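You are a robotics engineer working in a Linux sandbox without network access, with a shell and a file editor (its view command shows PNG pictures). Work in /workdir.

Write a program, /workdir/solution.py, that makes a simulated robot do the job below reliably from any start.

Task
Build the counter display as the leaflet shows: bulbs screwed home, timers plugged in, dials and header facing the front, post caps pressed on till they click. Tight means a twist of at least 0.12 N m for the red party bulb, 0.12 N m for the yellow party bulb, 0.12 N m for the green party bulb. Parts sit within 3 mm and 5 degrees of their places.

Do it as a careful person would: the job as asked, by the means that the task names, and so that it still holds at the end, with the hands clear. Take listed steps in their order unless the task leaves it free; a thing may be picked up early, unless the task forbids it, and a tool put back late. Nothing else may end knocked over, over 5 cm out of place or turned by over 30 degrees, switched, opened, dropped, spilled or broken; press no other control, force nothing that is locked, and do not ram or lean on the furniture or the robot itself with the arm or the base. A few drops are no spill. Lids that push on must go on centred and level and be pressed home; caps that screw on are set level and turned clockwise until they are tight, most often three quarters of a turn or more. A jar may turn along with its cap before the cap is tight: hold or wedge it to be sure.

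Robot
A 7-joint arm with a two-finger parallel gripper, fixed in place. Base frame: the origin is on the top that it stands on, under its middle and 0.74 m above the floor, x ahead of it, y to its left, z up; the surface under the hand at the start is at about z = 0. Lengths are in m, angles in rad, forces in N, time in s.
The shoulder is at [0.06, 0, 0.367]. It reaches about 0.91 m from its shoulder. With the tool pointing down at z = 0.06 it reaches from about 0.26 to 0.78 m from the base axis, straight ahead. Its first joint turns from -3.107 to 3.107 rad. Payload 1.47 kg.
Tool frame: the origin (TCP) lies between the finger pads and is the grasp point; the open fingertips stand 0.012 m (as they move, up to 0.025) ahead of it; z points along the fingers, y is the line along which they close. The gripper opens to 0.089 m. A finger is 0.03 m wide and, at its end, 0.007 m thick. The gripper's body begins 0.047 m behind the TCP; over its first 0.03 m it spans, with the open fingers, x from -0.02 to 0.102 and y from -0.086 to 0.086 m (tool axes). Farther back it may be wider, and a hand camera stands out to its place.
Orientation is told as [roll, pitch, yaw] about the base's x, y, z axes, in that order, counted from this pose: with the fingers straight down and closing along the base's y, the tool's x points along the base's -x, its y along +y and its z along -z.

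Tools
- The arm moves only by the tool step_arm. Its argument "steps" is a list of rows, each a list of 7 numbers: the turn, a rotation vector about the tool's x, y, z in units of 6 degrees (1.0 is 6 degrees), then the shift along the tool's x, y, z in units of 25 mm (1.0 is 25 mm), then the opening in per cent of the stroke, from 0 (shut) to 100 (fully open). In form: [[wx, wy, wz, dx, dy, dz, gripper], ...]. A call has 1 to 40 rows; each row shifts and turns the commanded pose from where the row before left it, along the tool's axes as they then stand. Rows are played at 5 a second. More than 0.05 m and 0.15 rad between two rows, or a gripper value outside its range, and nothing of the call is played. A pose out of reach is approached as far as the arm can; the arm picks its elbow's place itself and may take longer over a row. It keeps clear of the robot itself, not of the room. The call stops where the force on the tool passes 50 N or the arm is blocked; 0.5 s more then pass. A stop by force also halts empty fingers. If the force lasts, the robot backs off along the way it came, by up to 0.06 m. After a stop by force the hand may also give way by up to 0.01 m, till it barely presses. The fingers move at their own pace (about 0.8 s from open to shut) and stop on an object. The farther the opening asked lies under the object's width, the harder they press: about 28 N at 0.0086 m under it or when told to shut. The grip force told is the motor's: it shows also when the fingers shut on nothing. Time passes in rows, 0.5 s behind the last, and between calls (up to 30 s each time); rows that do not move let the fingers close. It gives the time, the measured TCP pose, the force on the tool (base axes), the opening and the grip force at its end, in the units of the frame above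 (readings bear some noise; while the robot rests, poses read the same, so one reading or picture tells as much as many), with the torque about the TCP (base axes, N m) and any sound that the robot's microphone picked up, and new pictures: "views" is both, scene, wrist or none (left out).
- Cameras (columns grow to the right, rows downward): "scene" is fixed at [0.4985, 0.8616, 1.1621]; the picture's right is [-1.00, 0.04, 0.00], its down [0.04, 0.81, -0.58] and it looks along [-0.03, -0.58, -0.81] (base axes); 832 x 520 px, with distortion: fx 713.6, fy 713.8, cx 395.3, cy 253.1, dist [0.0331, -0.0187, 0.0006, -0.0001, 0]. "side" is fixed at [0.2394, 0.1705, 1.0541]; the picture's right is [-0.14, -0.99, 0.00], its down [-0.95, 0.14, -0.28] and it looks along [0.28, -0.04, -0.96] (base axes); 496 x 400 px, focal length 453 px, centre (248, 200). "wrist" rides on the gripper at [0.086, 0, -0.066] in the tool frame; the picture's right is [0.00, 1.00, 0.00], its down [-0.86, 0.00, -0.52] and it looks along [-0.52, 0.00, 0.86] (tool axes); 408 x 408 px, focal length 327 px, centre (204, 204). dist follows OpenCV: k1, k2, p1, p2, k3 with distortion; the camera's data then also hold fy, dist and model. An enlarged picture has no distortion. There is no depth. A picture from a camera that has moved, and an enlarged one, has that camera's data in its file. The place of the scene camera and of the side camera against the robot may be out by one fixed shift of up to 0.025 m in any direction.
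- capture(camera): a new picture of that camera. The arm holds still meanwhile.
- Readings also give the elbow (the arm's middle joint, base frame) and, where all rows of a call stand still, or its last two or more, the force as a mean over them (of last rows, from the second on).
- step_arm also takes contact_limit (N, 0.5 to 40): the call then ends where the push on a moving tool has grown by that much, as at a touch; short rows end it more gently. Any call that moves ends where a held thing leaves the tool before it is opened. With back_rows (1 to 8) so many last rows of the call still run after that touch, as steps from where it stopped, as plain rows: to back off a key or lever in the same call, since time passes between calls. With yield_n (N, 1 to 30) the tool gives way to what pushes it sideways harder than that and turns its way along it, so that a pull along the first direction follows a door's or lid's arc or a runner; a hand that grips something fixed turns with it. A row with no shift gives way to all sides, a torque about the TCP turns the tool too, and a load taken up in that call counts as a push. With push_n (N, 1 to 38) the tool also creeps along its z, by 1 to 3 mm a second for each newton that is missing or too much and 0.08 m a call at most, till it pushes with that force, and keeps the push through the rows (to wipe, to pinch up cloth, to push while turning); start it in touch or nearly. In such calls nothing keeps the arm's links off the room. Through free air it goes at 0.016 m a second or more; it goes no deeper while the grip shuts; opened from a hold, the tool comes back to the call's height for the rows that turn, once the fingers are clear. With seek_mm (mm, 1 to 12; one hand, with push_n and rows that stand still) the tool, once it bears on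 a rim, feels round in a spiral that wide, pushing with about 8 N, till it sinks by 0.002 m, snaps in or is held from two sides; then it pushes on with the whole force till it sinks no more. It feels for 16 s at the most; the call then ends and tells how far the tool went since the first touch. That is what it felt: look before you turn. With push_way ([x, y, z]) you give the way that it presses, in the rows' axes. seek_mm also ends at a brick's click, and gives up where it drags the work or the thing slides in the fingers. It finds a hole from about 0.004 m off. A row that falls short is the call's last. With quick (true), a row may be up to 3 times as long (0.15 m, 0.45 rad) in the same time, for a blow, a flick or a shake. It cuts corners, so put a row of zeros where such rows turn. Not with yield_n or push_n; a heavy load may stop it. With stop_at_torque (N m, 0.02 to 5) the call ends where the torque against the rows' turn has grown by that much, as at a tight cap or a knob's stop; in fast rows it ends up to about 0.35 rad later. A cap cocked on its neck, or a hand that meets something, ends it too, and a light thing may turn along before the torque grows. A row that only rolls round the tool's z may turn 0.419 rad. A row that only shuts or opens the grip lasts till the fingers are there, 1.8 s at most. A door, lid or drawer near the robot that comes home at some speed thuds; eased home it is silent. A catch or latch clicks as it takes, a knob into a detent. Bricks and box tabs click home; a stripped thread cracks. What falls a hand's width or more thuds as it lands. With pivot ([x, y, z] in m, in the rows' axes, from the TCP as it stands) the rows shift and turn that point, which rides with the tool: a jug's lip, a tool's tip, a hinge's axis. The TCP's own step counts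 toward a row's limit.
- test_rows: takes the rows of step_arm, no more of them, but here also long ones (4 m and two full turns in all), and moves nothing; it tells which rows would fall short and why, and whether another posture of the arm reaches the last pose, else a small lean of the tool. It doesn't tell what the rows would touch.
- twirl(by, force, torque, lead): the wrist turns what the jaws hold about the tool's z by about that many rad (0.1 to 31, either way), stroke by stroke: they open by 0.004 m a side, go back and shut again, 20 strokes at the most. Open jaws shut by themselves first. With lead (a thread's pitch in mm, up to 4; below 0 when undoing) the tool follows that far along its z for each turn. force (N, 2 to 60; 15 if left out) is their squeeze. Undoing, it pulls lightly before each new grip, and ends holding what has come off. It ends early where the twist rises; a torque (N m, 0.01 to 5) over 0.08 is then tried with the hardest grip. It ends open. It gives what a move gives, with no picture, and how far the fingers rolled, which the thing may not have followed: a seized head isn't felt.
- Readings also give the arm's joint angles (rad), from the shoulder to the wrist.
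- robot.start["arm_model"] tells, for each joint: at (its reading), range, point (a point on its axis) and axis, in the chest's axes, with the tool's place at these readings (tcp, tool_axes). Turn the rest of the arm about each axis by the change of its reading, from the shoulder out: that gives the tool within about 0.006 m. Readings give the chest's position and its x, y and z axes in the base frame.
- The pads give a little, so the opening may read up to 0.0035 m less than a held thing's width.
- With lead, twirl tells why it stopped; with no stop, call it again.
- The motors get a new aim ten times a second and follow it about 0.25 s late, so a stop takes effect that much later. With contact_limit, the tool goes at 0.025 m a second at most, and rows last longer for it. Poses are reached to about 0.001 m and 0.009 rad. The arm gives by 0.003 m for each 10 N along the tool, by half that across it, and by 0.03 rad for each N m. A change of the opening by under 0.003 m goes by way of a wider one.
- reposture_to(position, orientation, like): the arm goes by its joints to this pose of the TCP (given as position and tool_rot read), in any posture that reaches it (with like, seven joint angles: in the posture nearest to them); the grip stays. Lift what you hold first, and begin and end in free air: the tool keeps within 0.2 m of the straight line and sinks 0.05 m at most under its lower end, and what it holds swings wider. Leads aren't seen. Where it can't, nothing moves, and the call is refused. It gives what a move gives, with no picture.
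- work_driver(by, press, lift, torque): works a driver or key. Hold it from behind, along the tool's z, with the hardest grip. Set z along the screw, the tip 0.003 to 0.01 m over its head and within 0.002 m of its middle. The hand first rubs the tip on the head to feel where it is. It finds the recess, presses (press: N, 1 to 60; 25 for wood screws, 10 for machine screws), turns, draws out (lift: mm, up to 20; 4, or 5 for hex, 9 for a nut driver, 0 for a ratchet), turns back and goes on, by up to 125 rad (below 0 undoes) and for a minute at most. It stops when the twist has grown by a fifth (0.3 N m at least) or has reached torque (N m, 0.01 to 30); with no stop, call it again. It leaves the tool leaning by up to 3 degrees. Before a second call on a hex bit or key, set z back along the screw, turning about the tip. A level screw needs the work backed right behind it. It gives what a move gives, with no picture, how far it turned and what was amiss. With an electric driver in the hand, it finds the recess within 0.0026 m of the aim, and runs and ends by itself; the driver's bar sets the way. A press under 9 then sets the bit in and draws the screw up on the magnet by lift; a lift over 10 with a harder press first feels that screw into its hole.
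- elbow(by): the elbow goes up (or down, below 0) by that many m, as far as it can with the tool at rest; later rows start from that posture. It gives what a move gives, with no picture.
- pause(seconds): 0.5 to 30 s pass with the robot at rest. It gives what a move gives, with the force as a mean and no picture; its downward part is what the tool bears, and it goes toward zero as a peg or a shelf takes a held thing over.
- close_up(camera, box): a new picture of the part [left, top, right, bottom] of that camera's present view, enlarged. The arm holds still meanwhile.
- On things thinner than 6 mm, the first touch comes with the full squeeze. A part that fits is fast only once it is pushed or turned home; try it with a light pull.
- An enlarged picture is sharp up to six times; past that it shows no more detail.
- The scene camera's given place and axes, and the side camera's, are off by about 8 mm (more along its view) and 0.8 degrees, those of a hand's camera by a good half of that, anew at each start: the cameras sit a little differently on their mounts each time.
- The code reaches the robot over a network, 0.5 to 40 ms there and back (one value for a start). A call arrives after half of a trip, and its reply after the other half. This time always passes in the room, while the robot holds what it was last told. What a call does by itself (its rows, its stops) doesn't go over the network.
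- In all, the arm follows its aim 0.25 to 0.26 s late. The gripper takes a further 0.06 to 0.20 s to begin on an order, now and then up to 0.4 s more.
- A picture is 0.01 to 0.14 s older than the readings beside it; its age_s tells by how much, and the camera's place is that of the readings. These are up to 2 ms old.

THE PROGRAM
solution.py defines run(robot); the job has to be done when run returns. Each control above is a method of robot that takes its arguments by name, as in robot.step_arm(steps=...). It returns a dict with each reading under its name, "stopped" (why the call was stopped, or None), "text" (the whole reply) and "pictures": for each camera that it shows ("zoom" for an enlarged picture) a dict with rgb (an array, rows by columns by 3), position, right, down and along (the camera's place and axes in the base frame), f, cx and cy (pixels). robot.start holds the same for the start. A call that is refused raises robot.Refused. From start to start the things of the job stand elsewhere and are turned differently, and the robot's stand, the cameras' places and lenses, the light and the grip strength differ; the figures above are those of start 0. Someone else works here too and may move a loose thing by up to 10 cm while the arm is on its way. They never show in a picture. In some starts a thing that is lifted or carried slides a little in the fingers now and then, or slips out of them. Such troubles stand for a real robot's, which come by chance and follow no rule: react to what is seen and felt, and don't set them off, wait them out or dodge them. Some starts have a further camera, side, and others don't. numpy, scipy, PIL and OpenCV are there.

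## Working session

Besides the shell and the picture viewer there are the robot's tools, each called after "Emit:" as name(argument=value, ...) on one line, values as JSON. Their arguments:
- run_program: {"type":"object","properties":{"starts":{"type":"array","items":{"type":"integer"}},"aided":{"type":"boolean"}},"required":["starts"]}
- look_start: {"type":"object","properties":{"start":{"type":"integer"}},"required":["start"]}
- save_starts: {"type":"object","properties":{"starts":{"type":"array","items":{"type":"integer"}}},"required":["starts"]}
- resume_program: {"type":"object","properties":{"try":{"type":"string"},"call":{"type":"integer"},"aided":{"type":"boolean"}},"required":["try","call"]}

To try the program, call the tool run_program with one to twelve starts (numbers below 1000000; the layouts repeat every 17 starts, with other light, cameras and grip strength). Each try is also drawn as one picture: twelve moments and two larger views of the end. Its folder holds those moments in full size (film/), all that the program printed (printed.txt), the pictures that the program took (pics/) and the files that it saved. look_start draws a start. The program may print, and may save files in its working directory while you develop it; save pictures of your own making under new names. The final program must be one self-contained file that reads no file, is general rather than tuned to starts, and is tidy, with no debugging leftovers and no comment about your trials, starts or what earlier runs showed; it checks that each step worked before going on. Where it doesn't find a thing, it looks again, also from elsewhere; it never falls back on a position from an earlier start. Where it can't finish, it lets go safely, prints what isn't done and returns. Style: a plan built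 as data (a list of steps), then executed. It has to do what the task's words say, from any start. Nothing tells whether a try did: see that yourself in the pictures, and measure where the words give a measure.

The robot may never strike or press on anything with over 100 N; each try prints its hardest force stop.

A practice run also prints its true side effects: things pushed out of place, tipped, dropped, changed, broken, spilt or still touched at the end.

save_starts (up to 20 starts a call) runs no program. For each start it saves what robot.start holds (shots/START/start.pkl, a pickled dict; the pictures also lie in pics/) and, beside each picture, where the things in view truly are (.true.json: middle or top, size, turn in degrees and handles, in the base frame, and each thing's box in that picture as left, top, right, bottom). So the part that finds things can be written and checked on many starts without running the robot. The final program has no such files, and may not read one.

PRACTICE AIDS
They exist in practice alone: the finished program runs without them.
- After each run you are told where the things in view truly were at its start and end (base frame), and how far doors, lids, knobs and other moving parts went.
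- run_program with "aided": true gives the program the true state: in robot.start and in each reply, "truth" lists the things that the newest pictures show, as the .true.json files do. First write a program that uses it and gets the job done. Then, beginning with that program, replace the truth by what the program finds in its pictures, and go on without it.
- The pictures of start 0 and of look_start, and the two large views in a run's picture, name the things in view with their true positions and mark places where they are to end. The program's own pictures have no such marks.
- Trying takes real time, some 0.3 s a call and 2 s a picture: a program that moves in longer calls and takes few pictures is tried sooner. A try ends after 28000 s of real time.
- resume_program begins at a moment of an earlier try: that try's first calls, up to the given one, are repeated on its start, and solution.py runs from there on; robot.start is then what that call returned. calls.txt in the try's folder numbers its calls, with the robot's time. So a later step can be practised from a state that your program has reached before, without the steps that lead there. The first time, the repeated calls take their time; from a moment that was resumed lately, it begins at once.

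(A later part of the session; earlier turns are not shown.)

```bash
cd /workdir && cat dev/src/50_parts.py
```

```text
# ---------------------------------------------------------------- the parts

@dataclass(frozen=True)
class Colour:
    """A hue with its tolerance, in degrees, and a mix of channels that sets it off from grey and from wood."""
    hue: float
    leeway: float
    mix: tuple

    def paint(self, rgb):
        hue, saturation, value = np.moveaxis(cv2.cvtColor(rgb, cv2.COLOR_RGB2HSV), -1, 0)
        miss = np.abs((hue - self.hue + 180) % 360 - 180)
        return ramp(miss, self.leeway, self.leeway / 2) * ramp(saturation, 0.3, 0.5) * ramp(value, 12, 25)


RED, ORANGE = Colour(357, 14, (1, -1.4, 0.4)), Colour(18, 11, (1, -1.4, 0.4))
YELLOW, GREEN = Colour(48, 12, (-0.3, 1, -0.7)), Colour(138, 40, (-1.3, 1.5, -0.2))
BLUE = Colour(205, 16, (-1, 0, 1))


def fringe(sight):
    """How much smaller a patch of colour shows from afar."""
    return 0.0036 * max(norm(sight) - 0.15, 0)


@dataclass
class Grip:
    """The tool's pose in the part's frame, the width between the pads, and the opening to come with.

    tip: the angle by which the closing fingers tip the part over its x axis.
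    rolls: how far the part may roll from one pad towards the other.
    corners: the lower corners, left or right, with which the part may go into its seat first; 0 is level.
    """
    tool: np.ndarray
    width: float
    opening: float
    cost: float
    tip: float = 0.0
    rolls: tuple = (0,)
    corners: tuple = (0,)

    @property
    def is_flat(self):
        return self.width < 0.01

    def on(self, T):
        return T @ spin(X, self.tip) @ self.tool


def turns(count):
    return [spin(Z, 2 * np.pi * i / count) for i in range(count)]


def nearest(T, choices, other):
    """A pose, with that one of some turns which leaves it least turned against another pose."""
    return min((T @ turn for turn in choices), key=lambda turned: apart(turned, other)[1])


def both_ways(*degrees):
    return np.unique(np.outer((-DEG, DEG), degrees))


FACES = both_ways(90)


def pinches(at, sides, width, opening, leans, depths, cost=0.0, axes=np.eye(4), **details):
    """Grips with the camera to one of the `sides` and the fingertips one of the `depths` past a point."""
    return [Grip(pose(at) @ axes @ hand_pose((0, 0, 0), side, lean) @ pose((depth - tip_reach(width)) * Z),
                 width, opening, cost + 0.5 * rank, **details)
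            for side in sides for lean in leans for rank, depth in enumerate(depths)]


def nips(at, sides, width, slopes, cost, face):
    """Grips on the edges of a thin part, from either face, that a lower corner of the fingertips barely passes.

    `face` has its z square to the part; the slopes are those of the hand over that face, in degrees.
    """
    grips = []
    for flip, side, slope, (rank, depth) in itertools.product((0, np.pi), sides, slopes, enumerate((0.006, 0.0012))):
        lean = (90 - slope) * DEG
        corner = (0.015 * np.sign(-lean), 0, tip_reach(width))
        tool = pose(at) @ face @ spin(Y, flip) @ hand_pose(-depth * Z, side, lean) @ pose(np.negative(corner))
        grips.append(Grip(tool, width, width + 0.008, cost + rank))
    return grips


class Kind:
    """What the parts of one kind share.  Each has its origin in the middle of its foot.

    anchor: the middle of its bulk.
    blocks, balls: the part as an obstacle and as a load.
    alike: the turns that leave it the same; twins: those that leave it looking the same.
    lookalike: the turns that leave only its silhouette the same.
    doubts: the turns that are tried at each look, since one picture tells them apart.
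    tumbles: the turns, in degrees, that bring it into its ways of lying, grouped by how far these are from upright.
    steady: the groups of tumbles in which it may be laid down; racks: where it may be stood up on the board.
    blur: how coarsely its place is searched for.
    play: how far it may rise, tilt about its own x and y, and turn, where it stands.
    wobble: how far it may tilt and turn in its seat if it is not home.
    sway: how far it may swing between the pads.
    makeshifts: other turns in which it goes into its seat, with their costs.
    outlook: how far above its seat the hand stops to look.
    probe, touch: how far it goes into its seat at first, and with at most what force; bite: from where on it is in.
    depth, push: how far the hand takes it in, and with what force; sunk: how far it is in when it is home.
    sights: the sides, in its own frame, from which it is looked at in its seat, one choice of them after another.
    top, press: where and how hard the fingertips press it home.
    """
    alike = twins = lookalike = doubts = turns(1)
    steady, racks, makeshifts = (), [], []
    blur = 0.008
    wobble, sway = (0.04, 0.04, 0.03), 24 * DEG
    outlook, probe, bite = 0.025, 0.007, 0.004
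    touch, push, press = 4, 5, 12
    sights = (np.arange(24) * 15 * DEG, FACES + 0.7, FACES - 0.7)
    clicks = False

    def __init__(self, colour=None):
        self.colour = colour
        self.rests = [(stage, self.resting(turn)) for stage, group in enumerate(self.tumbles) for turn in group]

    @property
    def sunk(self):
        return self.depth

    @property
    def fall(self):
        """How far it goes into its seat by its own weight."""
        return 0.002 if self.clicks else self.depth

    def resting(self, turn):
        """Its pose, turned like this, on a level surface and with its anchor over the origin."""
        T = pose(turn=np.multiply(turn, DEG)) @ pose(-self.anchor)
        return raised(T, top_of(moved(DOWN @ T, self.blocks)))

    def bedded(self, T, level, leeway=1):
        """The way of resting on the level that T comes near to, or else T."""
        anchor = apply(T, self.anchor)
        rests = [rest @ turn for _, rest in self.rests for turn in self.alike]
        rest = min(rests, key=lambda rest: tilt_of(T @ inv(rest)))
        height, twist = level + apply(rest, self.anchor)[2], T @ inv(rest)
        if tilt_of(twist) < 0.14 * leeway and abs(anchor[2] - height) < 0.006 * leeway:
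            return pose((*anchor[:2], level), azimuth(twist[:, 0]) * Z) @ rest
        return T

    def nearest(self, T, other):
        """Of the poses in which the part is the same as at T, the one that is least turned against the other pose."""
        return nearest(T, self.alike, other)

    def faces_right(self, view, T):
        return True

    def righted(self, T):
        """The pose to which the closing fingers bring it."""
        return T

    def entering(self, corner, inset, height):
        """Its pose as it comes to its seat, in the frame of the seat's mouth."""
        return pose(height * Z)


class Card(Kind):
    """A flat part, which the hand camera sees edge on when it is held."""
    tumbles = [[(0, 0, 0)], [(90, 0, 0), (-90, 0, 0)]]

    def righted(self, T):
        """In its holder it may lean by 3 degrees either way, and it jams there if it is tipped any farther."""
        return pose(T[:3, 3], azimuth(T[:, 0]) * Z) if tilt_of(T) < 0.1 else T


class Bulb(Kind):
    anchor, RADIUS, SEAM, SLIGHT = 0.0563 * Z, 0.0222, 0.0426, both_ways(0, 4, 8, 12)
    blocks = [block(anchor, (0, 0, 0), RADIUS), block((0, 0, 0.02), (0, 0, 0.013), 0.007)]
    balls = np.array([(*anchor, RADIUS), (0, 0, 0.007, 0.007), (0, 0, 0.024, 0.01)])
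    alike = turns(12)
    tumbles = [[(0, 0, 0)], [(73, 0, 0)]]
    play, wobble = (1e-4, 0.04, 0.04, 1e-6), (0.003, 0.003, 1e-6)
    depth, sunk = 0.0115, 0.0202
    steady = (1,)
    grips = (pinches(anchor, [0], 0.045, 0.060, np.arange(-45, 16, 15) * DEG, (0.020, 0.014, 0.009), rolls=SLIGHT)
             + pinches(anchor, np.arange(12) * 30 * DEG, 0.045, 0.056, both_ways(0, 20), (0.012,), 3,
                       spin(X, -73 * DEG), rolls=SLIGHT))

    def outline(self, eye):
        globe = ball_outline(self.anchor, self.RADIUS - fringe(eye - self.anchor), eye, self.colour.mix, 48)
        seam = near_side(ring(self.SEAM * Z, 0.018, self.colour.mix, 30), eye)
        ends = near_side(np.vstack([ring(0.0224 * Z, 0.008, BRIGHT, 24),
                                    ring(0.0035 * Z, 0.0065, BRIGHT, 24, either=1)]), eye)
        seam[:, 6:9] = ends[:, 6:9] = -Z
        stem = np.vstack([cone_outline((0.004, 0.0069), (0.0195, 0.0069), eye, BRIGHT, 8, either=1),
                          cone_outline((0.023, 0.0083), (0.029, 0.0102), eye, BRIGHT, 4, either=1),
                          cone_outline((0.029, 0.0102), (self.SEAM, 0.018), eye, BRIGHT, 4, either=1), ends])
        aside = norm(np.cross(unit(stem[:, :3] - eye), self.anchor - eye), axis=1)
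        return np.vstack([globe[globe[:, 2] > self.SEAM],
                          seam[(seam[:, :3] - self.anchor) @ unit(eye - self.anchor) > 0.006],
                          stem[(aside > self.RADIUS + 0.001) | (eye[2] < self.anchor[2])]])


class Timer(Kind):
    anchor, top, DIAL, FACE = 0.035 * Z, 0.0555 * Z, np.array((0, -0.018, 0.0555)), 0.0512
    HALF = np.array((0.0259, 0.0439, 0.0163))
    blocks = [block(anchor, HALF - 0.005, 0.005), block(DIAL - 0.004 * Z, (0.018, 0.018, 0), 0.004),
              block(0.011 * Z, (0.0095, 0, 0.0085), 0.0025)]
    balls = np.array(grid((-0.009, 0.009), (-0.027, -0.009, 0.009, 0.027), (0.037,), 0.018)
                     + grid((-0.0095, 0.0095), (0,), (0.003, 0.011), 0.003))
    tumbles = [[(0, 0, 0), (23, 0, 0), (-23, 0, 0)], [(90, 0, 0), (-90, 0, 0)], [(0, 49, 0), (0, -49, 0)],
               [(0, 90, 0), (0, -90, 0), (180, 0, 0)]]
    lookalike = turns(1) + [pose(0.035 * Z, np.pi * axis) @ pose(-0.035 * Z) for axis in (X, Y, Z)]
    doubts = turns(2)
    play = (0.003, 0.2, 0.2, 0.2)
    blur = 0.018
    depth, touch, push, press = 0.019, 10, 20, 38
    clicks, steady = True, (0, 1, 3)
    grips = (sum((pinches((0, y, 0.035), both_ways(90), 0.052, 0.066, np.arange(-180, 180, 15) * DEG, (0.011, 0.005, 0),
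                          20 * abs(y)) for y in (0, -0.012, 0.012, -0.024, 0.024)), [])
             + sum((pinches((0, y, 0.035), both_ways(90), 0.056, 0.072, both_ways(0, 15, 35), (0.016, 0.011),
                            12 * abs(roll), spin(Y, roll), rolls=both_ways(0, 12, 24))
                    for roll in both_ways(12, 24, 42, 60, 120, 138, 162)
                    for y in ((0,) if abs(roll) < 0.5 else (-0.026, 0.026))), [])
             + pinches((0, 0.024, 0.035), (0, np.pi), 0.0326, 0.050, both_ways(0, 15, 30, 45, 60, 75, 90),
                       (0.004, -0.002), axes=spin(X, -np.pi / 2))
             + pinches((0, -0.018, 0.0372), (0, np.pi), 0.0368, 0.054, both_ways(0, 20, 40, 60, 80), (0.004, -0.002), 2,
                       spin(X, np.pi / 2)))

    def outline(self, eye):
        rim = ring(self.DIAL, 0.022, -BRIGHT, 40)
        details = [skyline(rim, eye) if eye[2] > self.DIAL[2] else near_side(rim, eye)]
        if eye[2] > self.DIAL[2]:
            details += [near_side(ring((*self.DIAL[:2], self.FACE), 0.022, -BRIGHT, 40), eye)]
            details += [ring((x, 0.023, self.FACE), 0.0025, -BRIGHT, 8) for x in (-0.0096, 0.0096)]
        details += [placed(pose(at), cone_outline((0.002, 0.0023), (0.018, 0.0023), eye - at, BRIGHT, 5, either=1))
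                    for at in (-0.0095 * X, 0.0095 * X)]
        details = np.vstack(details)
        return np.vstack([box_outline(self.anchor, self.HALF, eye, BRIGHT, 0.007, 0.006, either=1),
                          details[~screened(eye, details[:, :3], [block(self.anchor, self.HALF - 0.001)])]])


class Ticket(Card):
    """Pinched flat, it goes into its slot with one lower corner first.

    HALF: half its length; SLOPE: how it is tilted at first; HOOK: how far its corner then reaches into the slot.
    SLACK: how far past its place it goes before the slot's end is felt.
    """
    HALF, SLOPE, HOOK, SLACK = 0.025, 14 * DEG, 0.004, 0.0007
    anchor, top = 0.018 * Z, 0.036 * Z
    blocks = [block(anchor, (HALF, 0.0015, 0.018))]
    balls = np.array(grid(np.linspace(-0.022, 0.022, 7), (0,), (0.003, 0.018, 0.033), 0.003))
    twins, lookalike = turns(2), turns(1) + [pose(top, np.pi * Y)]
    steady, makeshifts = (1,), [(twins[1], 8)] + [(spin(X, lean), 3) for lean in both_ways(3)]
    racks = [pose(foot) @ turn for foot, turn in itertools.product(TICKET_RACKS, twins)]
    blur = 0.014
    play, wobble = (1e-4, 0.04, 1e-4, 0.04), (0.08, 0.08, 0.01)
    outlook, bite, depth = 0.09, 0.003, 0.0092
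    sights = (FACES + 0.8, FACES - 0.8, FACES)
    grips = (pinches(0.027 * Z, (0, np.pi), 0.003, 0.014, both_ways(0, 12, 24, 32), (0.010, 0.006, 0.003),
                     corners=(-1, 1))
             + pinches(0.027 * Z, both_ways(90), 0.050, 0.060, both_ways(0, 9, 14, 17, 25), (0.010, 0.006, 0.003), 2)
             + nips(0.021 * Z, both_ways(90), 0.050, (25, 30, 37, 45, 60, 75, 90), 4, spin(X, np.pi / 2))
             + sum((nips((x, 0, 0.018), (0, np.pi), 0.036, (70, 90, 110), 5 + 60 * abs(x), spin(X, np.pi / 2))
                    for x in (0, -0.015, 0.015, -0.029, 0.029)), [])
             + sum((nips(z * Z, both_ways(90), 0.050, (90,), 7, spin(X, np.pi / 2))
                    for z in (-0.004, 0.008, 0.04)), []))

    def entering(self, corner, inset, height, slope=1.0):
        tip = corner * self.HALF * X
        return pose(tip + (-corner * inset, 0, height), corner * slope * self.SLOPE * Y) @ pose(-tip)

    def outline(self, eye):
        shape = box_outline(self.anchor, (0.0247, 0.0015, 0.0178), eye, self.colour.mix, 0.003)
        facing = unit(eye - self.anchor)[1]
        if abs(facing) < 0.25:
            return shape
        field = frame((0, 0, 0), 0.02005, 0.0078, np.negative(self.colour.mix), 8, 0.2)
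        return np.vstack([shape[(shape[:, 1] * facing > 0) | (abs(facing) < 0.8)],
                          placed(pose((0, 0.0015 * np.sign(facing), 0.0174), np.pi / 2 * X), field)])

    def faces_right(self, view, T):
        """Whether the lettering is above the price field.  Only a ticket that lies down can be the wrong way up."""
        bands = [apply(T, np.array(grid((-0.001, 0.001), (0,), (z - 0.001, z, z + 0.001), 0))[:, None, :3]
                       + np.linspace(-0.009, 0.009, 19)[:, None] * X) for z in (0.0305, 0.0045)]
        upper, lower = (np.abs(np.diff(view.colours(view.project(band))[..., 2])).mean() for band in bands)
        return tilt_of(T) < 0.3 or abs(unit(view.pose[:3, 3] - T[:3, 3]) @ T[:3, 1]) < 0.4 or upper > lower


class Post(Kind):
    LENGTH = 0.177
    anchor, top = LENGTH / 2 * Z, LENGTH * Z
    blocks = [block(anchor, (0.008, 0.008, LENGTH / 2))]
    balls = np.array(grid((0,), (0,), np.linspace(0.009, LENGTH - 0.009, 12), 0.01))
    lookalike = [*turns(4), *pose(top, np.pi * Y) @ turns(4)]
    tumbles = [[(0, 0, 0)], [(90, 0, 0), (-90, 0, 0), (0, 90, 0), (0, -90, 0)]]
    steady, makeshifts = (0, 1), [(turn, 8) for turn in lookalike[1:4]]
    blur = 0.025
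    play, wobble = (1e-4, 0.006, 0.006, 0.03), (0.003, 0.003, 0.03)
    probe, bite, depth = 0.018, 0.01, 0.035
    sights = (both_ways(0, 25, 50), np.array([2.1]), np.array([-2.1]))
    grips = (pinches(top - 0.015 * Z, QUARTERS, 0.016, 0.036, both_ways(0, 12, 24), (0.022,))
             + pinches(top - 0.03 * Z, QUARTERS, 0.016, 0.036, both_ways(35, 45, 60), (0, -0.003, -0.006, -0.009), 1)
             + sum((pinches((0.0885 + z) * Z, QUARTERS, 0.016, 0.028, both_ways(65, 90, 115), (0.005, 0.001),
                            1 + 30 * abs(z)) for z in np.linspace(-0.08, 0.08, 7)), []))

    def outline(self, eye):
        top = self.top
        shape = [box_outline(self.anchor, (0.008, 0.008, self.LENGTH / 2), eye, BRIGHT, 0.006, either=1),
                 line(top - 0.008 * (X + Y), top - 0.008 * (X - Y), -X, BRIGHT, 6, either=1),
                 line(top - 0.004 * Y, top + 0.004 * Y, X, BRIGHT, 6)]
        for side in (-Y, Y):
            shape += [line(top + 0.008 * (side - X), top + 0.008 * (side + X), side, BRIGHT, 6, either=1),
                      line(top + 0.005 * side, top + 0.005 * side + 0.008 * X, -side, BRIGHT, 4, 0.2)]
            if eye[0] > 0.02:
                lip = 0.008 * X + 0.002 * side
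                shape.append(line(lip + 0.038 * Z, lip + 0.173 * Z, side, -BRIGHT, 14, 0.01))
        seam = frame(0.035 * Z, 0.008, 0.008, BRIGHT, 4, 0.2)
        seam = seam[seam[:, 6:9] @ unit(eye - 0.035 * Z) > 0.3]
        shape.append(edges(seam[:, :3], seam[:, 3:6], -Z, BRIGHT, 1))
        return np.vstack(shape)


class Header(Card):
    HALF, HEIGHT = 0.119, 0.130
    anchor, top = HEIGHT / 2 * Z, HEIGHT * Z
    blocks = [block(anchor, (HALF, 0.0015, HEIGHT / 2))]
    balls = np.array(grid(np.linspace(-0.114, 0.114, 13), (0,), np.linspace(0.005, 0.125, 6), 0.005))
    lookalike, doubts = turns(2), [spin(X, lean * DEG) @ turn for turn in turns(2) for lean in (0, -3, 3)]
    blur = 0.04
    play, wobble = (1e-4, 0.03, 1e-4, 0.02), (0.003, 0.08, 0.01)
    outlook, probe, bite, depth, push = 0.035, 0.015, 0.09, 0.142, 8
    sights = (FACES, FACES + 0.7, FACES - 0.7)
    grips = sum((pinches((x, 0, 0.122), (0, np.pi), 0.003, 0.040, both_ways(0, 15, 30, 42), (0.0245,),
                         20 * abs(x) + cost, tip=tip)
                 for x in (0, -0.02, 0.02, -0.04, 0.04)
                 for degrees, cost in ((0, 0), (1.3, 0.4), (2.4, 1.1), (3, 4)) for tip in both_ways(degrees)), [])

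    def outline(self, eye):
        printed = eye[1] < -0.02
        sides = box_outline(self.anchor, (self.HALF, 0.0015, self.HEIGHT / 2), eye,
                            self.colour.mix if printed else BRIGHT, 0.008, either=not printed)
        top = [line((-self.HALF, y, self.HEIGHT), (self.HALF, y, self.HEIGHT), np.sign(y) * Y, BRIGHT, 20, 0.02, 1)
               for y in (-0.0015, 0.0015)]
        return np.vstack([sides[sides[:, 2] < self.HEIGHT - 0.001], *top])

    def faces_right(self, view, T):
        """Whether the face in view is blue just where the printed one should be."""
        side = apply(inv(T), view.pose[:3, 3])[1]
        spots = apply(T, self.balls[self.balls[:, 2] > 0.04, :3])
        spots = spots[view.sees(spots)]
        if abs(side) < 0.04 or len(spots) < 10:
            return True
        return (view.look_up(self.colour.paint(view.rgb), spots).mean() > 0.25) == (side < 0)


class Cap(Kind):
    anchor, top = 0.009 * Z, 0.018 * Z
    blocks = [block(anchor, (0.0115, 0.0115, 0.009))]
    balls = np.array(grid((-0.004, 0.004), (-0.004, 0.004), (0.009,), 0.009))
    alike = turns(4)
    lookalike = doubts = turns(1) + [pose(top, np.pi * Y)]
    tumbles = [[(0, 0, 0)], [(90, 0, 0)], [(180, 0, 0)]]
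    play, wobble = (1e-4, 1e-4, 1e-4, 0.2), (0.008, 0.008, 0.03)
    sway = 1 * DEG
    depth, touch, push, press = 0.009, 6, 12, 20
    clicks, steady = True, (0, 1, 2)
    grips = sum((pinches(0.009 * Z, [0], 0.023, opening, np.arange(-165, 166, 15) * DEG, (0.005, 0.001, -0.003, -0.007),
                         cost, tip=tip * DEG)
                 for opening, tip, cost in ((0.040, 0, 0), (0.031, 0, 1), (0.034, -7, 4), (0.034, 7, 4))), [])

    def outline(self, eye):
        if norm(eye - self.anchor) < 0.138:
            skirt = box_outline(0.0045 * Z, (0.0113, 0.0113, 0.0043), eye, self.colour.mix, 0.0025)
            head = box_outline(0.0135 * Z, (0.0109, 0.0109, 0.0045), eye, BRIGHT, 0.0025, 0.0012, either=1)
            shape = np.vstack([skirt[skirt[:, 2] < 0.0085], head[(head[:, 2] > 0.011) | (eye[2] > 0.02)]])
        else:
            half = np.subtract((0.0113, 0.0113, 0.0092), fringe(eye - self.anchor))
            shape = box_outline(self.anchor, half, eye, self.colour.mix, 0.0025, 0.0012)
        if unit(eye - self.anchor)[2] > -0.6 or norm(eye - self.anchor) > 0.26:
            return shape
        inside = np.vstack([frame(z * Z, 0.0083, 0.0083, BRIGHT, 6) for z in (0.003, 0.009)])
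        inside[:, 12] = 1
        for z, opening in ((0, 0.0100), (0.003, 0.0084)):
            passing = inside[:, :2] + (eye[:2] - inside[:, :2]) * (inside[:, 2:3] - z) / (inside[:, 2:3] - eye[2])
            inside = inside[np.abs(passing).max(1) < opening]
        return np.vstack([shape, inside])


@dataclass(eq=False)
class Part:
    """A part, where it was last believed to be in the base frame, and whether it is known to be there."""
    kind: Kind
    pose: np.ndarray
    seen: bool = True
    fitted: bool = False

    @property
    def place(self):
        return apply(self.pose, self.kind.anchor)
```

```bash
cd /workdir && cat dev/src/60_cell.py dev/src/40_kit.py dev/src/00_head.py; cat dev/ed.py dev/dump.py
```

```text
# ---------------------------------------------------------------- finding postures and ways between them

@dataclass
class Exit:
    """Straight moves that lead from a pose into the open, and the posture there."""
    path: list
    q: np.ndarray
    length: float


class Cell:
    """The arm among the things around it."""

    def __init__(self, arm):
        self.arm, self.chain = arm, arm.chain
        self.kit = self.board = None
        self.parts = []
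        self.held = self.hold = None
        self.misses = []

    def carry(self, part, hold):
        """Notes which part is in the hand, if any, and its pose in the tool frame."""
        self.held, self.hold = part, hold
        self.arm.load = NO_LOAD if part is None else np.c_[apply(hold, part.kind.balls[:, :3]), part.kind.balls[:, 3]]

    def part_blocks(self, without=None, doubtful=False):
        return [piece for part in self.parts if (part.seen or doubtful) and part is not without
                for piece in moved(part.pose, part.kind.blocks)]

    def blocks(self, without=None):
        """All that the arm must keep clear of, but for one part; that is the held one unless another is named."""
        found = STAND + [TABLE]
        if self.kit is not None:
            found += moved(self.kit, PLINTH) + moved(self.board, BOARD + BACKDROP)
        return found + self.part_blocks(without or self.held, doubtful=True)

    def props(self, part, level):
        """What rises above a level, but for the part itself."""
        return [piece for piece in self.blocks(part) if top_of([piece]) > level + 0.002]

    def level(self, point):
        """The height of the surface under a point."""
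        for B, half, _ in moved(self.kit, TERRACES) + moved(self.board, BOARD[:1]):
            if (np.abs(apply(inv(B), point)) < half)[:2].all():
                return B[2, 3] + half[2]
        return 0.0

    def is_near_board(self, point):
        x, y, _ = apply(inv(self.board), point)
        return abs(x) < 0.5 and -0.35 < y < 0.28

    def free_spots(self, part, count=3):
        """Poses, with all headings, at those few places on the board that have the most room round them."""
        spots = np.array(grid(np.arange(-0.36, 0.37, 0.02), np.arange(-0.04, 0.19, 0.02), [0.02], 0))
        spots = apply(self.board, spots[:, :3])
        gaps = np.min([distances(spots, *piece) for piece in self.props(part, BOARD_TOP)], axis=0)
        found = []
        for _ in range(count):
            found.append(spots[gaps.argmax()] * (1, 1, 0) + BOARD_TOP * Z)
            gaps[norm(spots - found[-1], axis=1) < 0.1] = -1
        return np.array([pose(spot) @ turn for spot in found for turn in turns(12)])

    def free_racks(self, part):
        """Poses in which the part can be stood up on the board."""
        return np.array([T for T in (self.board @ rack for rack in part.kind.racks)
                         if all(other is part or norm(other.place - T[:3, 3]) > 0.045 for other in self.parts)])

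    def move_kit(self, kit):
        """Notes the plinth's new pose; what is fitted to it goes along."""
        for part in self.parts:
            if part.fitted:
                part.pose = kit @ inv(self.kit) @ part.pose
        self.kit = kit

    def rate(self, paths, balls, blocks, margin=0.0):
        """What each short path of tool poses (n, m, 4, 4) costs; infinite if it is out of reach or not free.

        It costs more near poses in which the hand has fared badly.
        """
        costs, gaps = np.full(len(paths), np.inf), np.ones(len(paths))
        free = np.flatnonzero(tilt_of(paths[:, 0] @ DOWN) < 65 * DEG)
        for i in range(paths.shape[1]):
            gaps[free] = np.minimum(gaps[free], room(paths[free, i], balls, blocks))
            free = free[gaps[free] > margin]
        if len(free):
            q, reached, cost = None, True, 0
            for i in range(paths.shape[1]):
                q, there = self.chain.solve(paths[free, i], q)
                reached &= there & (clearance(*self.chain.body(q, NO_LOAD), blocks) > 0.01)
                cost = np.maximum(cost, self.chain.awkwardness(q))
            cost += 0.03 * np.abs(q - self.arm.q).sum(1) + 2 * ramp(gaps[free], margin + 0.008, margin) ** 2
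            for miss, weight in self.misses:
                cost += weight * ramp((norm(paths[free, :, :3] - miss[:3], axis=2) @ (0.1, 0, 0.1, 1)).min(1), 0.12, 0)
            costs[free] = np.where(reached, cost, np.inf)
        return costs

    def open_to(self, opening):
        """Sets the opening of the empty hand, first drawing it back if the fingers would meet something."""
        arm = self.arm
        if abs(opening - arm.opening) > 0.001:
            balls = np.vstack([finger_balls(gap) for gap in np.linspace(arm.gap, opening, 5)])
            for _ in range(3):
                if room(arm.tool[None], balls, self.blocks())[0] < 0.005:
                    arm.glide(arm.tool @ pose(-0.025 * Z))
            arm.set_opening(opening)

    def exits(self, T, q, balls, blocks):
        """Ways up from a pose, and from there in or out, that end in a posture fit to sweep the joints from."""
        outward = unit((T[:3, 3] - self.chain.shoulder) * (1, 1, 0))
        least = min(room(T[None], balls, blocks)[0] - 0.002, 0.008)
        found = []
        for first in (Z, -T[:3, 2]):
            for up, out in itertools.product((0, 0.05, 0.1, 0.17, 0.25), (0, 0.06, -0.06, 0.14, -0.14, -0.28)):
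                above = pose(up * first) @ T
                path = [above] * bool(up) + [pose(out * outward) @ above] * bool(out)
                gaps = room(along([T] + path), balls, blocks)
                if gaps.min() > least and gaps[-1] > 0.03:
                    found.append(Exit(path, q, up + abs(out)))
        if not found:
            return []
        corners = np.array([(way.path or [T])[0] for way in found])
        stops, turned = self.chain.solve(corners, np.tile(q, (len(found), 1)))
        stops, reached = self.chain.solve(np.array([(way.path or [T])[-1] for way in found]), stops)
        easy = turned & reached & (stops[:, 3] < self.chain.high[3] - 0.06)
        return [Exit(way.path, stop, way.length) for way, stop, ok in zip(found, stops, easy) if ok]

    def is_free(self, a, b, balls, blocks):
        """Whether a sweep of the joints keeps its distance, which at its ends may be less."""
        centres, radii = self.chain.body(sweep(a, b), balls)
        gaps = clearance(centres, radii, blocks)
        ends = [gaps[end] + 0.15 * norm(centres - centres[end], axis=2).max(1) for end in (0, -1)]
        return min(gaps[0], gaps[-1]) > 0.004 and (gaps >= np.minimum(np.minimum(*ends) - 0.002, 0.025)).all()

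    def legs(self, a, b):
        """Splits a sweep of the joints until the tool keeps near the straight line in each piece."""
        places = self.chain.forward(sweep(a, b))[0][:, :3, 3]
        stray = norm(places - np.linspace(places[0], places[-1], len(places)), axis=1).max()
        if stray < 0.16 and places[:, 2].min() > min(places[0, 2], places[-1, 2]) - 0.03:
            return [b]
        return self.legs(a, (a + b) / 2) + self.legs((a + b) / 2, b)

    def swing(self, q):
        """Sweeps the joints to a posture.  A part is carried the same way, but slowly and in straight moves."""
        arm = self.arm
        if self.held or not all(arm.reposture(leg) for leg in self.legs(arm.q, q)):
            poses = self.chain.forward(sweep(arm.q, q))[0]
            arm.glide(*poses[:0:-3][::-1])
            if not is_near(arm.tool, poses[-1], 0.01, 0.05) and not arm.reposture(q):
                raise Trouble('the arm does not get there')

    def travel(self, goal):
        """Brings the tool to a pose, and notes it if that fails."""
        try:
            self.steer(goal)
        except Trouble as trouble:
            self.misses += [(goal, 3)] * (not isinstance(trouble, Lost))
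            raise

    def steer(self, goal):
        """The way to a pose leads straight into the open, on by a sweep of the joints, and straight in again."""
        arm, balls, blocks = self.arm, self.arm.balls(), self.blocks()
        if is_near(arm.tool, goal, 0.12, 0.3):
            gaps = room(np.array([between(arm.tool, goal, share) for share in np.linspace(0, 1, 12)]), balls, blocks)
            if gaps.min() > min(gaps[0], gaps[-1], 0.012) - 0.002:
                return arm.glide(goal)
        q, reached = self.chain.solve(goal[None])
        entries = self.exits(goal, q[0], balls, blocks) if reached[0] else []
        for attempt in range(3 * bool(entries)):
            pairs = sorted(itertools.product(self.exits(arm.tool, arm.q, balls, blocks), entries),
                           key=lambda pair: sum(way.length + 0.1 * bool(way.path) for way in pair))
            out, entry = next(((out, entry) for out, entry in pairs[:40] + pairs[40::len(pairs) // 100 + 1]
                               if self.is_free(out.q, entry.q, balls, blocks)), (None, None))
            if out is None:
                if attempt:
                    break
                arm.move(raised(arm.tool @ pose(-0.04 * Z), 0.02), pace=0.005, contact_limit=8)
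                continue
            if out.path:
                arm.glide(*out.path)
                if not self.is_free(arm.q, entry.q, balls, blocks):
                    continue
            self.swing(entry.q)
            if entry.path:
                arm.glide(*entry.path[-2::-1], goal)
            return
        raise Trouble('there is no free way')


def room(poses, balls, blocks):
    return clearance(carried(poses, balls), balls[:, 3], blocks)


def along(corners):
    """Poses at short intervals on straight moves that keep the tool's orientation."""
    places = [np.linspace(a[:3, 3], b[:3, 3], int(apart(a, b)[0] / 0.012) + 2) for a, b in zip(corners, corners[1:])]
    places = np.vstack([corners[0][:3, 3]] + places)
    poses = np.tile(corners[0], (len(places), 1, 1))
    poses[:, :3, 3] = places
    return poses


def sweep(a, b):
    return np.linspace(a, b, int(np.abs(b - a).max() / 0.04) + 6)


# ---------------------------------------------------------------- the plinth and the kit board, in the kit frame

BOARD_TOP, PLINTH_TOP = 0.009, 0.035
LAMPS = [np.array((x, 0.005, 0.0635)) for x in (-0.072, 0, 0.072)]
OUTLETS = [np.array((x, -0.022, 0.057)) for x in (-0.148, 0.148)]
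SLOTS = [np.array((x, -0.066, 0.0442)) for x in (-0.072, 0, 0.072)]
SLEEVES = [np.array((x, 0.066, 0.070)) for x in (-0.12, 0.12)]
TICKET_RACKS = [(-0.245, y, BOARD_TOP) for y in (0.115, 0.185, 0.045)]


def standing(top, half_x, half_y, foot=0.0):
    return block((top[0], top[1], (top[2] + foot) / 2), (half_x, half_y, (top[2] - foot) / 2))


FITTINGS = ([standing(top, 0.013, 0.013) for top in LAMPS] + [standing(top, 0.03, 0.03) for top in OUTLETS]
            + [standing(top, 0.0286, 0.0051) for top in SLOTS] + [standing(top, 0.0123, 0.0123) for top in SLEEVES])
PLINTH = FITTINGS + [standing((0, 0, PLINTH_TOP), 0.18, 0.085, BOARD_TOP)]
TERRACES = [standing(top, 0.03, 0.03) for top in OUTLETS] + PLINTH[-1:]
BOARD = ([standing((0, 0.07, BOARD_TOP), 0.43, 0.165)]
         + [standing((0.245, y, 0.031), 0.013, 0.013) for y in (-0.02, 0.07, 0.16)]
         + [standing((0.36, y + dy, 0.031), 0.024, 0.004) for y in (0.015, 0.145) for dy in (-0.03, 0.03)]
         + [standing((-0.325, y, 0.031), 0.013, 0.013) for y in (0.03, 0.13)]
         + [standing((x, y, 0.017), 0.015, 0.005) for x, y, _ in TICKET_RACKS]
         + [standing((-0.395, y, 0.029), 0.006, 0.015) for y in (0.02, 0.16)])
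# Too low to be in the way: the roses round the lamp holders, and the board's label.
ROSES = [standing((*top[:2], 0.040), 0.021, 0.021) for top in LAMPS]
LABEL = [standing((0.366, -0.082, BOARD_TOP), 0.055, 0.008)]
# The leaflet, the wall, and room for whatever lies on the bench beyond the board's ends.
BACKDROP = [(pose((0, 0.335, 0.125), -32 * DEG * X), np.array((0.215, 0.012, 0.17)), 0.0),
            block((0, 0.63, 0.5), (2, 0.2, 0.6)), standing((0.67, 0.07, 0.06), 0.2, 0.2),
            standing((-0.68, 0.07, 0.08), 0.2, 0.2)]

PLINTH_RIMS = np.vstack(
    [frame(top, 0.03, 0.03, BRIGHT, 8) for top in OUTLETS]
    + [frame(top, 0.0286, 0.0051, BRIGHT, 5, 0.25) for top in SLOTS]
    + [frame(top, 0.0123, 0.0123, BRIGHT, 5, 0.25) for top in SLEEVES]
    + [ring(top, 0.015, BRIGHT, 24) for top in LAMPS]
    + [ring((*top[:2], 0.040), 0.022, BRIGHT, 20) for top in LAMPS]
    + [frame((0, 0, PLINTH_TOP - 0.0005), 0.18, 0.085, -BRIGHT, 10, 0.05)])
PLINTH_HOLES = np.vstack([ring(top, 0.00745, -BRIGHT, 16) for top in LAMPS]
                         + [ring(top + x * X, 0.0029, -BRIGHT, 10) for top in OUTLETS for x in (-0.0095, 0.0095)])


def plinth_outline(eye):
    shape = np.vstack([skyline(PLINTH_RIMS, eye), PLINTH_HOLES])
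    return shape[~screened(eye, shape[:, :3] + 0.001 * Z, FITTINGS)]


WHITE_SPOTS = np.array([top + (x, y, 0) for top in OUTLETS for x in (-0.02, 0.02) for y in (-0.02, 0, 0.02)]
                       + [top + (x, 0, -0.008) for top in LAMPS for x in (-0.01, 0.01)]
                       + [top - 0.012 * Z for top in SLEEVES for _ in range(2)])
BLUE_SPOTS = np.array([(x, y, PLINTH_TOP) for x, y in itertools.chain(
    itertools.product((-0.09, -0.045, 0, 0.045, 0.09), (-0.042, 0.05, 0.074)),
    itertools.product((-0.166, 0.166), (-0.072, 0.04, 0.072)))])
BOARD_SPOTS = np.array([(x, y, 0.02) for x, y in itertools.chain(
    itertools.product((-0.15, -0.075, 0, 0.075, 0.15), (-0.11, 0.11)),
    itertools.product((-0.205, 0.205), (-0.06, 0, 0.06)))])


def plinth_guesses(view, count=4):
    """The likeliest poses of the kit, judged by the plinth's blue top and white fittings."""
    rgb = cv2.GaussianBlur(view.rgb, (0, 0), max(1.0, 0.003 * view.focal[0] / view.pose[2, 3]))
    blue = ramp((rgb[..., 2] - rgb[..., :2].max(-1)) / (rgb[..., 2] + 10), 0.06, 0.2)
    light = np.log(rgb.min(-1) + 5)
    white = ramp(light, *np.percentile(light, (35, 97)))
    span = np.arange(-0.9, 0.9, 0.008)
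    places = np.stack(np.meshgrid(span, span, [0.0]), -1).reshape(-1, 3)
    around = np.array([(x, y, PLINTH_TOP) for x in (-0.05, 0, 0.05) for y in (-0.05, 0, 0.05)])
    blueness = view.look_up(blue, places[:, None] + around).mean(1)
    places = places[np.argsort(-blueness)[:min(1500, max(1, (blueness > 0.25).sum()))]]
    angles, scores = np.arange(0, 360, 4) * DEG, []
    for angle in angles:
        def mean(image, spots):
            return view.look_up(image, places[:, None] + apply(spin(Z, angle), spots)).mean(1)
        scores.append(mean(blue - 0.5 * white, BLUE_SPOTS) + mean(white - blue, WHITE_SPOTS) - mean(blue, BOARD_SPOTS))
    scores, guesses = np.array(scores), []
    for _ in range(count):
        i, j = np.unravel_index(scores.argmax(), scores.shape)
        guesses.append(pose(places[j], angles[i] * Z))
        scores[np.ix_(np.abs(wrap(angles - angles[i])) < 0.3, norm(places - places[j], axis=1) < 0.04)] = -9
    return guesses


def find_plinth(view):
    """The kit's pose as one view shows it, or None."""
    fits = [fit_pose([view], plinth_outline, guess, (0.02, 0.02, 0.01), (0.01, 0.01, 0.1),
                     (0.007, 0.005, 0.003, 0.002, 0.001), slide=0.012) for guess in plinth_guesses(view)]
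    found, result = max(fits, key=lambda pair: pair[1].count)
    if result.support < 0.35 or result.count < 80:
        return None
    level = view.on_level(view.project(apply(found, 0.05 * Z)), 0.05)
    return pose((*level[:2], 0), azimuth(found[:, 0]) * Z)


def calibrate(views, kit, mount, kit_spread, mount_spread, slide):
    """Refines the kit's pose and a camera's mount together, from pictures of the plinth."""
    terms = [(view, plinth_outline, lambda values, given=view.given:
              inv(given @ mount @ nudge(values[6:])) @ kit @ nudge(values)) for view in views]
    result = fit(terms, np.r_[kit_spread, mount_spread], (0.004, 0.003, 0.002, 0.001, 0.0006, 0.0006), slide)
    return kit @ nudge(result.values), mount @ nudge(result.values[6:]), result


def white_balance(view, kit):
    """Gains that turn the outlets' tops a neutral white."""
    spots = apply(kit, WHITE_SPOTS[:12])
    white = np.median(view.colours(view.project(spots[view.sees(spots)])), axis=0)
    return white.mean() / white


"""Builds the counter display: bulbs, timers, tickets, posts, header and caps.

The kit frame has its origin on the table under the plinth's middle, x to the right as seen from the front,
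y to the back and z up.  Poses are 4 x 4 matrices; lengths are in m, angles in rad, forces in N.
"""
import contextlib
import itertools
from dataclasses import dataclass, replace

import cv2
import numpy as np
from numpy.linalg import inv, norm
from scipy.ndimage import gaussian_filter1d
from scipy.spatial.transform import Rotation

DEG = np.pi / 180
QUARTERS = np.arange(4) * 90 * DEG
X, Y, Z = np.eye(3)


class Trouble(Exception):
    """A step did not work out; it may be tried again."""


class Lost(Trouble):
    """The part has left the fingers."""


# ---------------------------------------------------------------- poses

def pose(shift=(0, 0, 0), turn=(0, 0, 0)):
    T = np.eye(4)
    T[:3, :3] = Rotation.from_rotvec(turn).as_matrix()
    T[:3, 3] = shift
    return T


def spin(axis, angle):
    return pose(turn=np.multiply(axis, angle))


def turn_of(T):
    return Rotation.from_matrix(T[..., :3, :3]).as_rotvec()


def apply(T, points):
    return np.asarray(points) @ T[:3, :3].T + T[:3, 3]


def unit(v):
    return v / np.maximum(norm(v, axis=-1, keepdims=True), 1e-12)


def raised(T, height):
    return pose(height * Z) @ T


def between(A, B, share):
    T = A @ pose(turn=share * turn_of(inv(A) @ B))
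    T[:3, 3] = A[:3, 3] + share * (B[:3, 3] - A[:3, 3])
    return T


def apart(A, B):
    """Distance and angle between two poses."""
    return norm(A[:3, 3] - B[:3, 3]), norm(turn_of(inv(A) @ B))


def is_near(A, B, distance, angle):
    return np.less(apart(A, B), (distance, angle)).all()


def tilt_of(T):
    return np.arccos(np.clip(T[..., 2, 2], -1, 1))


def azimuth(v):
    return np.arctan2(v[1], v[0])


def wrap(angle):
    return (angle + np.pi) % (2 * np.pi) - np.pi


DOWN = spin(Y, np.pi)


def hand_pose(at, side, lean=0.0):
    """Fingers down at a point, the camera towards the azimuth `side`.

    A positive lean turns the hand about its closing line so that the camera rises.
    """
    return pose(at, (side + np.pi) * Z) @ DOWN @ spin(Y, lean)


def sub(f,a,b,n=1):
    f={'0':'00_head','1':'10_kin','2':'20_arm','3':'30_vision','4':'40_kit','5':'50_parts','6':'60_cell','7':'70_eyes','8':'80_build','9':'90_main'}.get(f,f)
    f='/workdir/dev/aid.py' if f=='aid' else '/workdir/dev/src/%s.py'%f
    s=open(f).read(); assert a in s,(f,a); open(f,'w').write(s.replace(a,b,n))
def cut(f,a,b,new):
    """replace from a up to (not including) b"""
    f={'0':'00_head','1':'10_kin','2':'20_arm','3':'30_vision','4':'40_kit','5':'50_parts','6':'60_cell','7':'70_eyes','8':'80_build','9':'90_main'}.get(f,f)
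    f='/workdir/dev/aid.py' if f=='aid' else '/workdir/dev/src/%s.py'%f
    s=open(f).read(); i=s.index(a); j=s.index(b,i) if b else len(s); open(f,'w').write(s[:i]+new+s[j:])
from util import *
class FakeArm: pass
def load(f):
    d=pickle.load(open(f,'rb'));cell=Cell.__new__(Cell);cell.kit,cell.board=d['kit'],d['board']
    cell.parts=[Part(k,T,se,fi) for (k,_),T,fi,se in zip(HOMES,d['poses'],d['fitted'],d.get('seen',[True]*13))]
    cell.held=None if d['held'] is None else cell.parts[d['held']];cell.hold=d['hold'];cell.arm=FakeArm();cell.arm.tool=d['tool'];cell.arm.gap=d["gap"];cell.arm.camera=inv(d["tool"])@camera_pose(d["views"][-1][0])
    eyes=Eyes(cell);eyes.mount,eyes.balance=d['mount'],d['balance'];part=None if d['part'] is None else cell.parts[d['part']];views=[]
    for pic,fingers in d['views']:
        v=View(pic,eyes.mount,eyes.balance);v.fingers=fingers;views.append(eyes.focus(v,part))
    return d,eyes,views,part
NAMES={**{k:c+' party bulb' for c,k in BULBS.items()},**{k:c+' price ticket' for c,k in TICKETS.items()},TIMER:'dial timer',POST:'grooved post',HEADER:'header board',CAP:'post cap'}
MID={Bulb:.0392,Timer:.028,Ticket:.018,Post:.0885,Header:.065,Cap:.009}
def truth(d,part,T=None):
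    T=part.pose if T is None else T;c=apply(T,MID[type(part.kind)]*Z)
    t=min([t for t in d['truth'] if t['name']==NAMES[part.kind]],key=lambda t:norm(c-t['centre']))
    return t,pose(t['centre'],t['yaw']*DEG*Z)@pose(-MID[type(part.kind)]*Z)
def err(d,part,T=None):
    T=part.pose if T is None else T;t,G=truth(d,part,T);c=apply(T,MID[type(part.kind)]*Z)
    return 'err(own) %s turn %s tilt/%d'%(1000*G[:3,:3].T@(c-t['centre']),turn_of(inv(G)@T)/DEG,t['tilt'])
```

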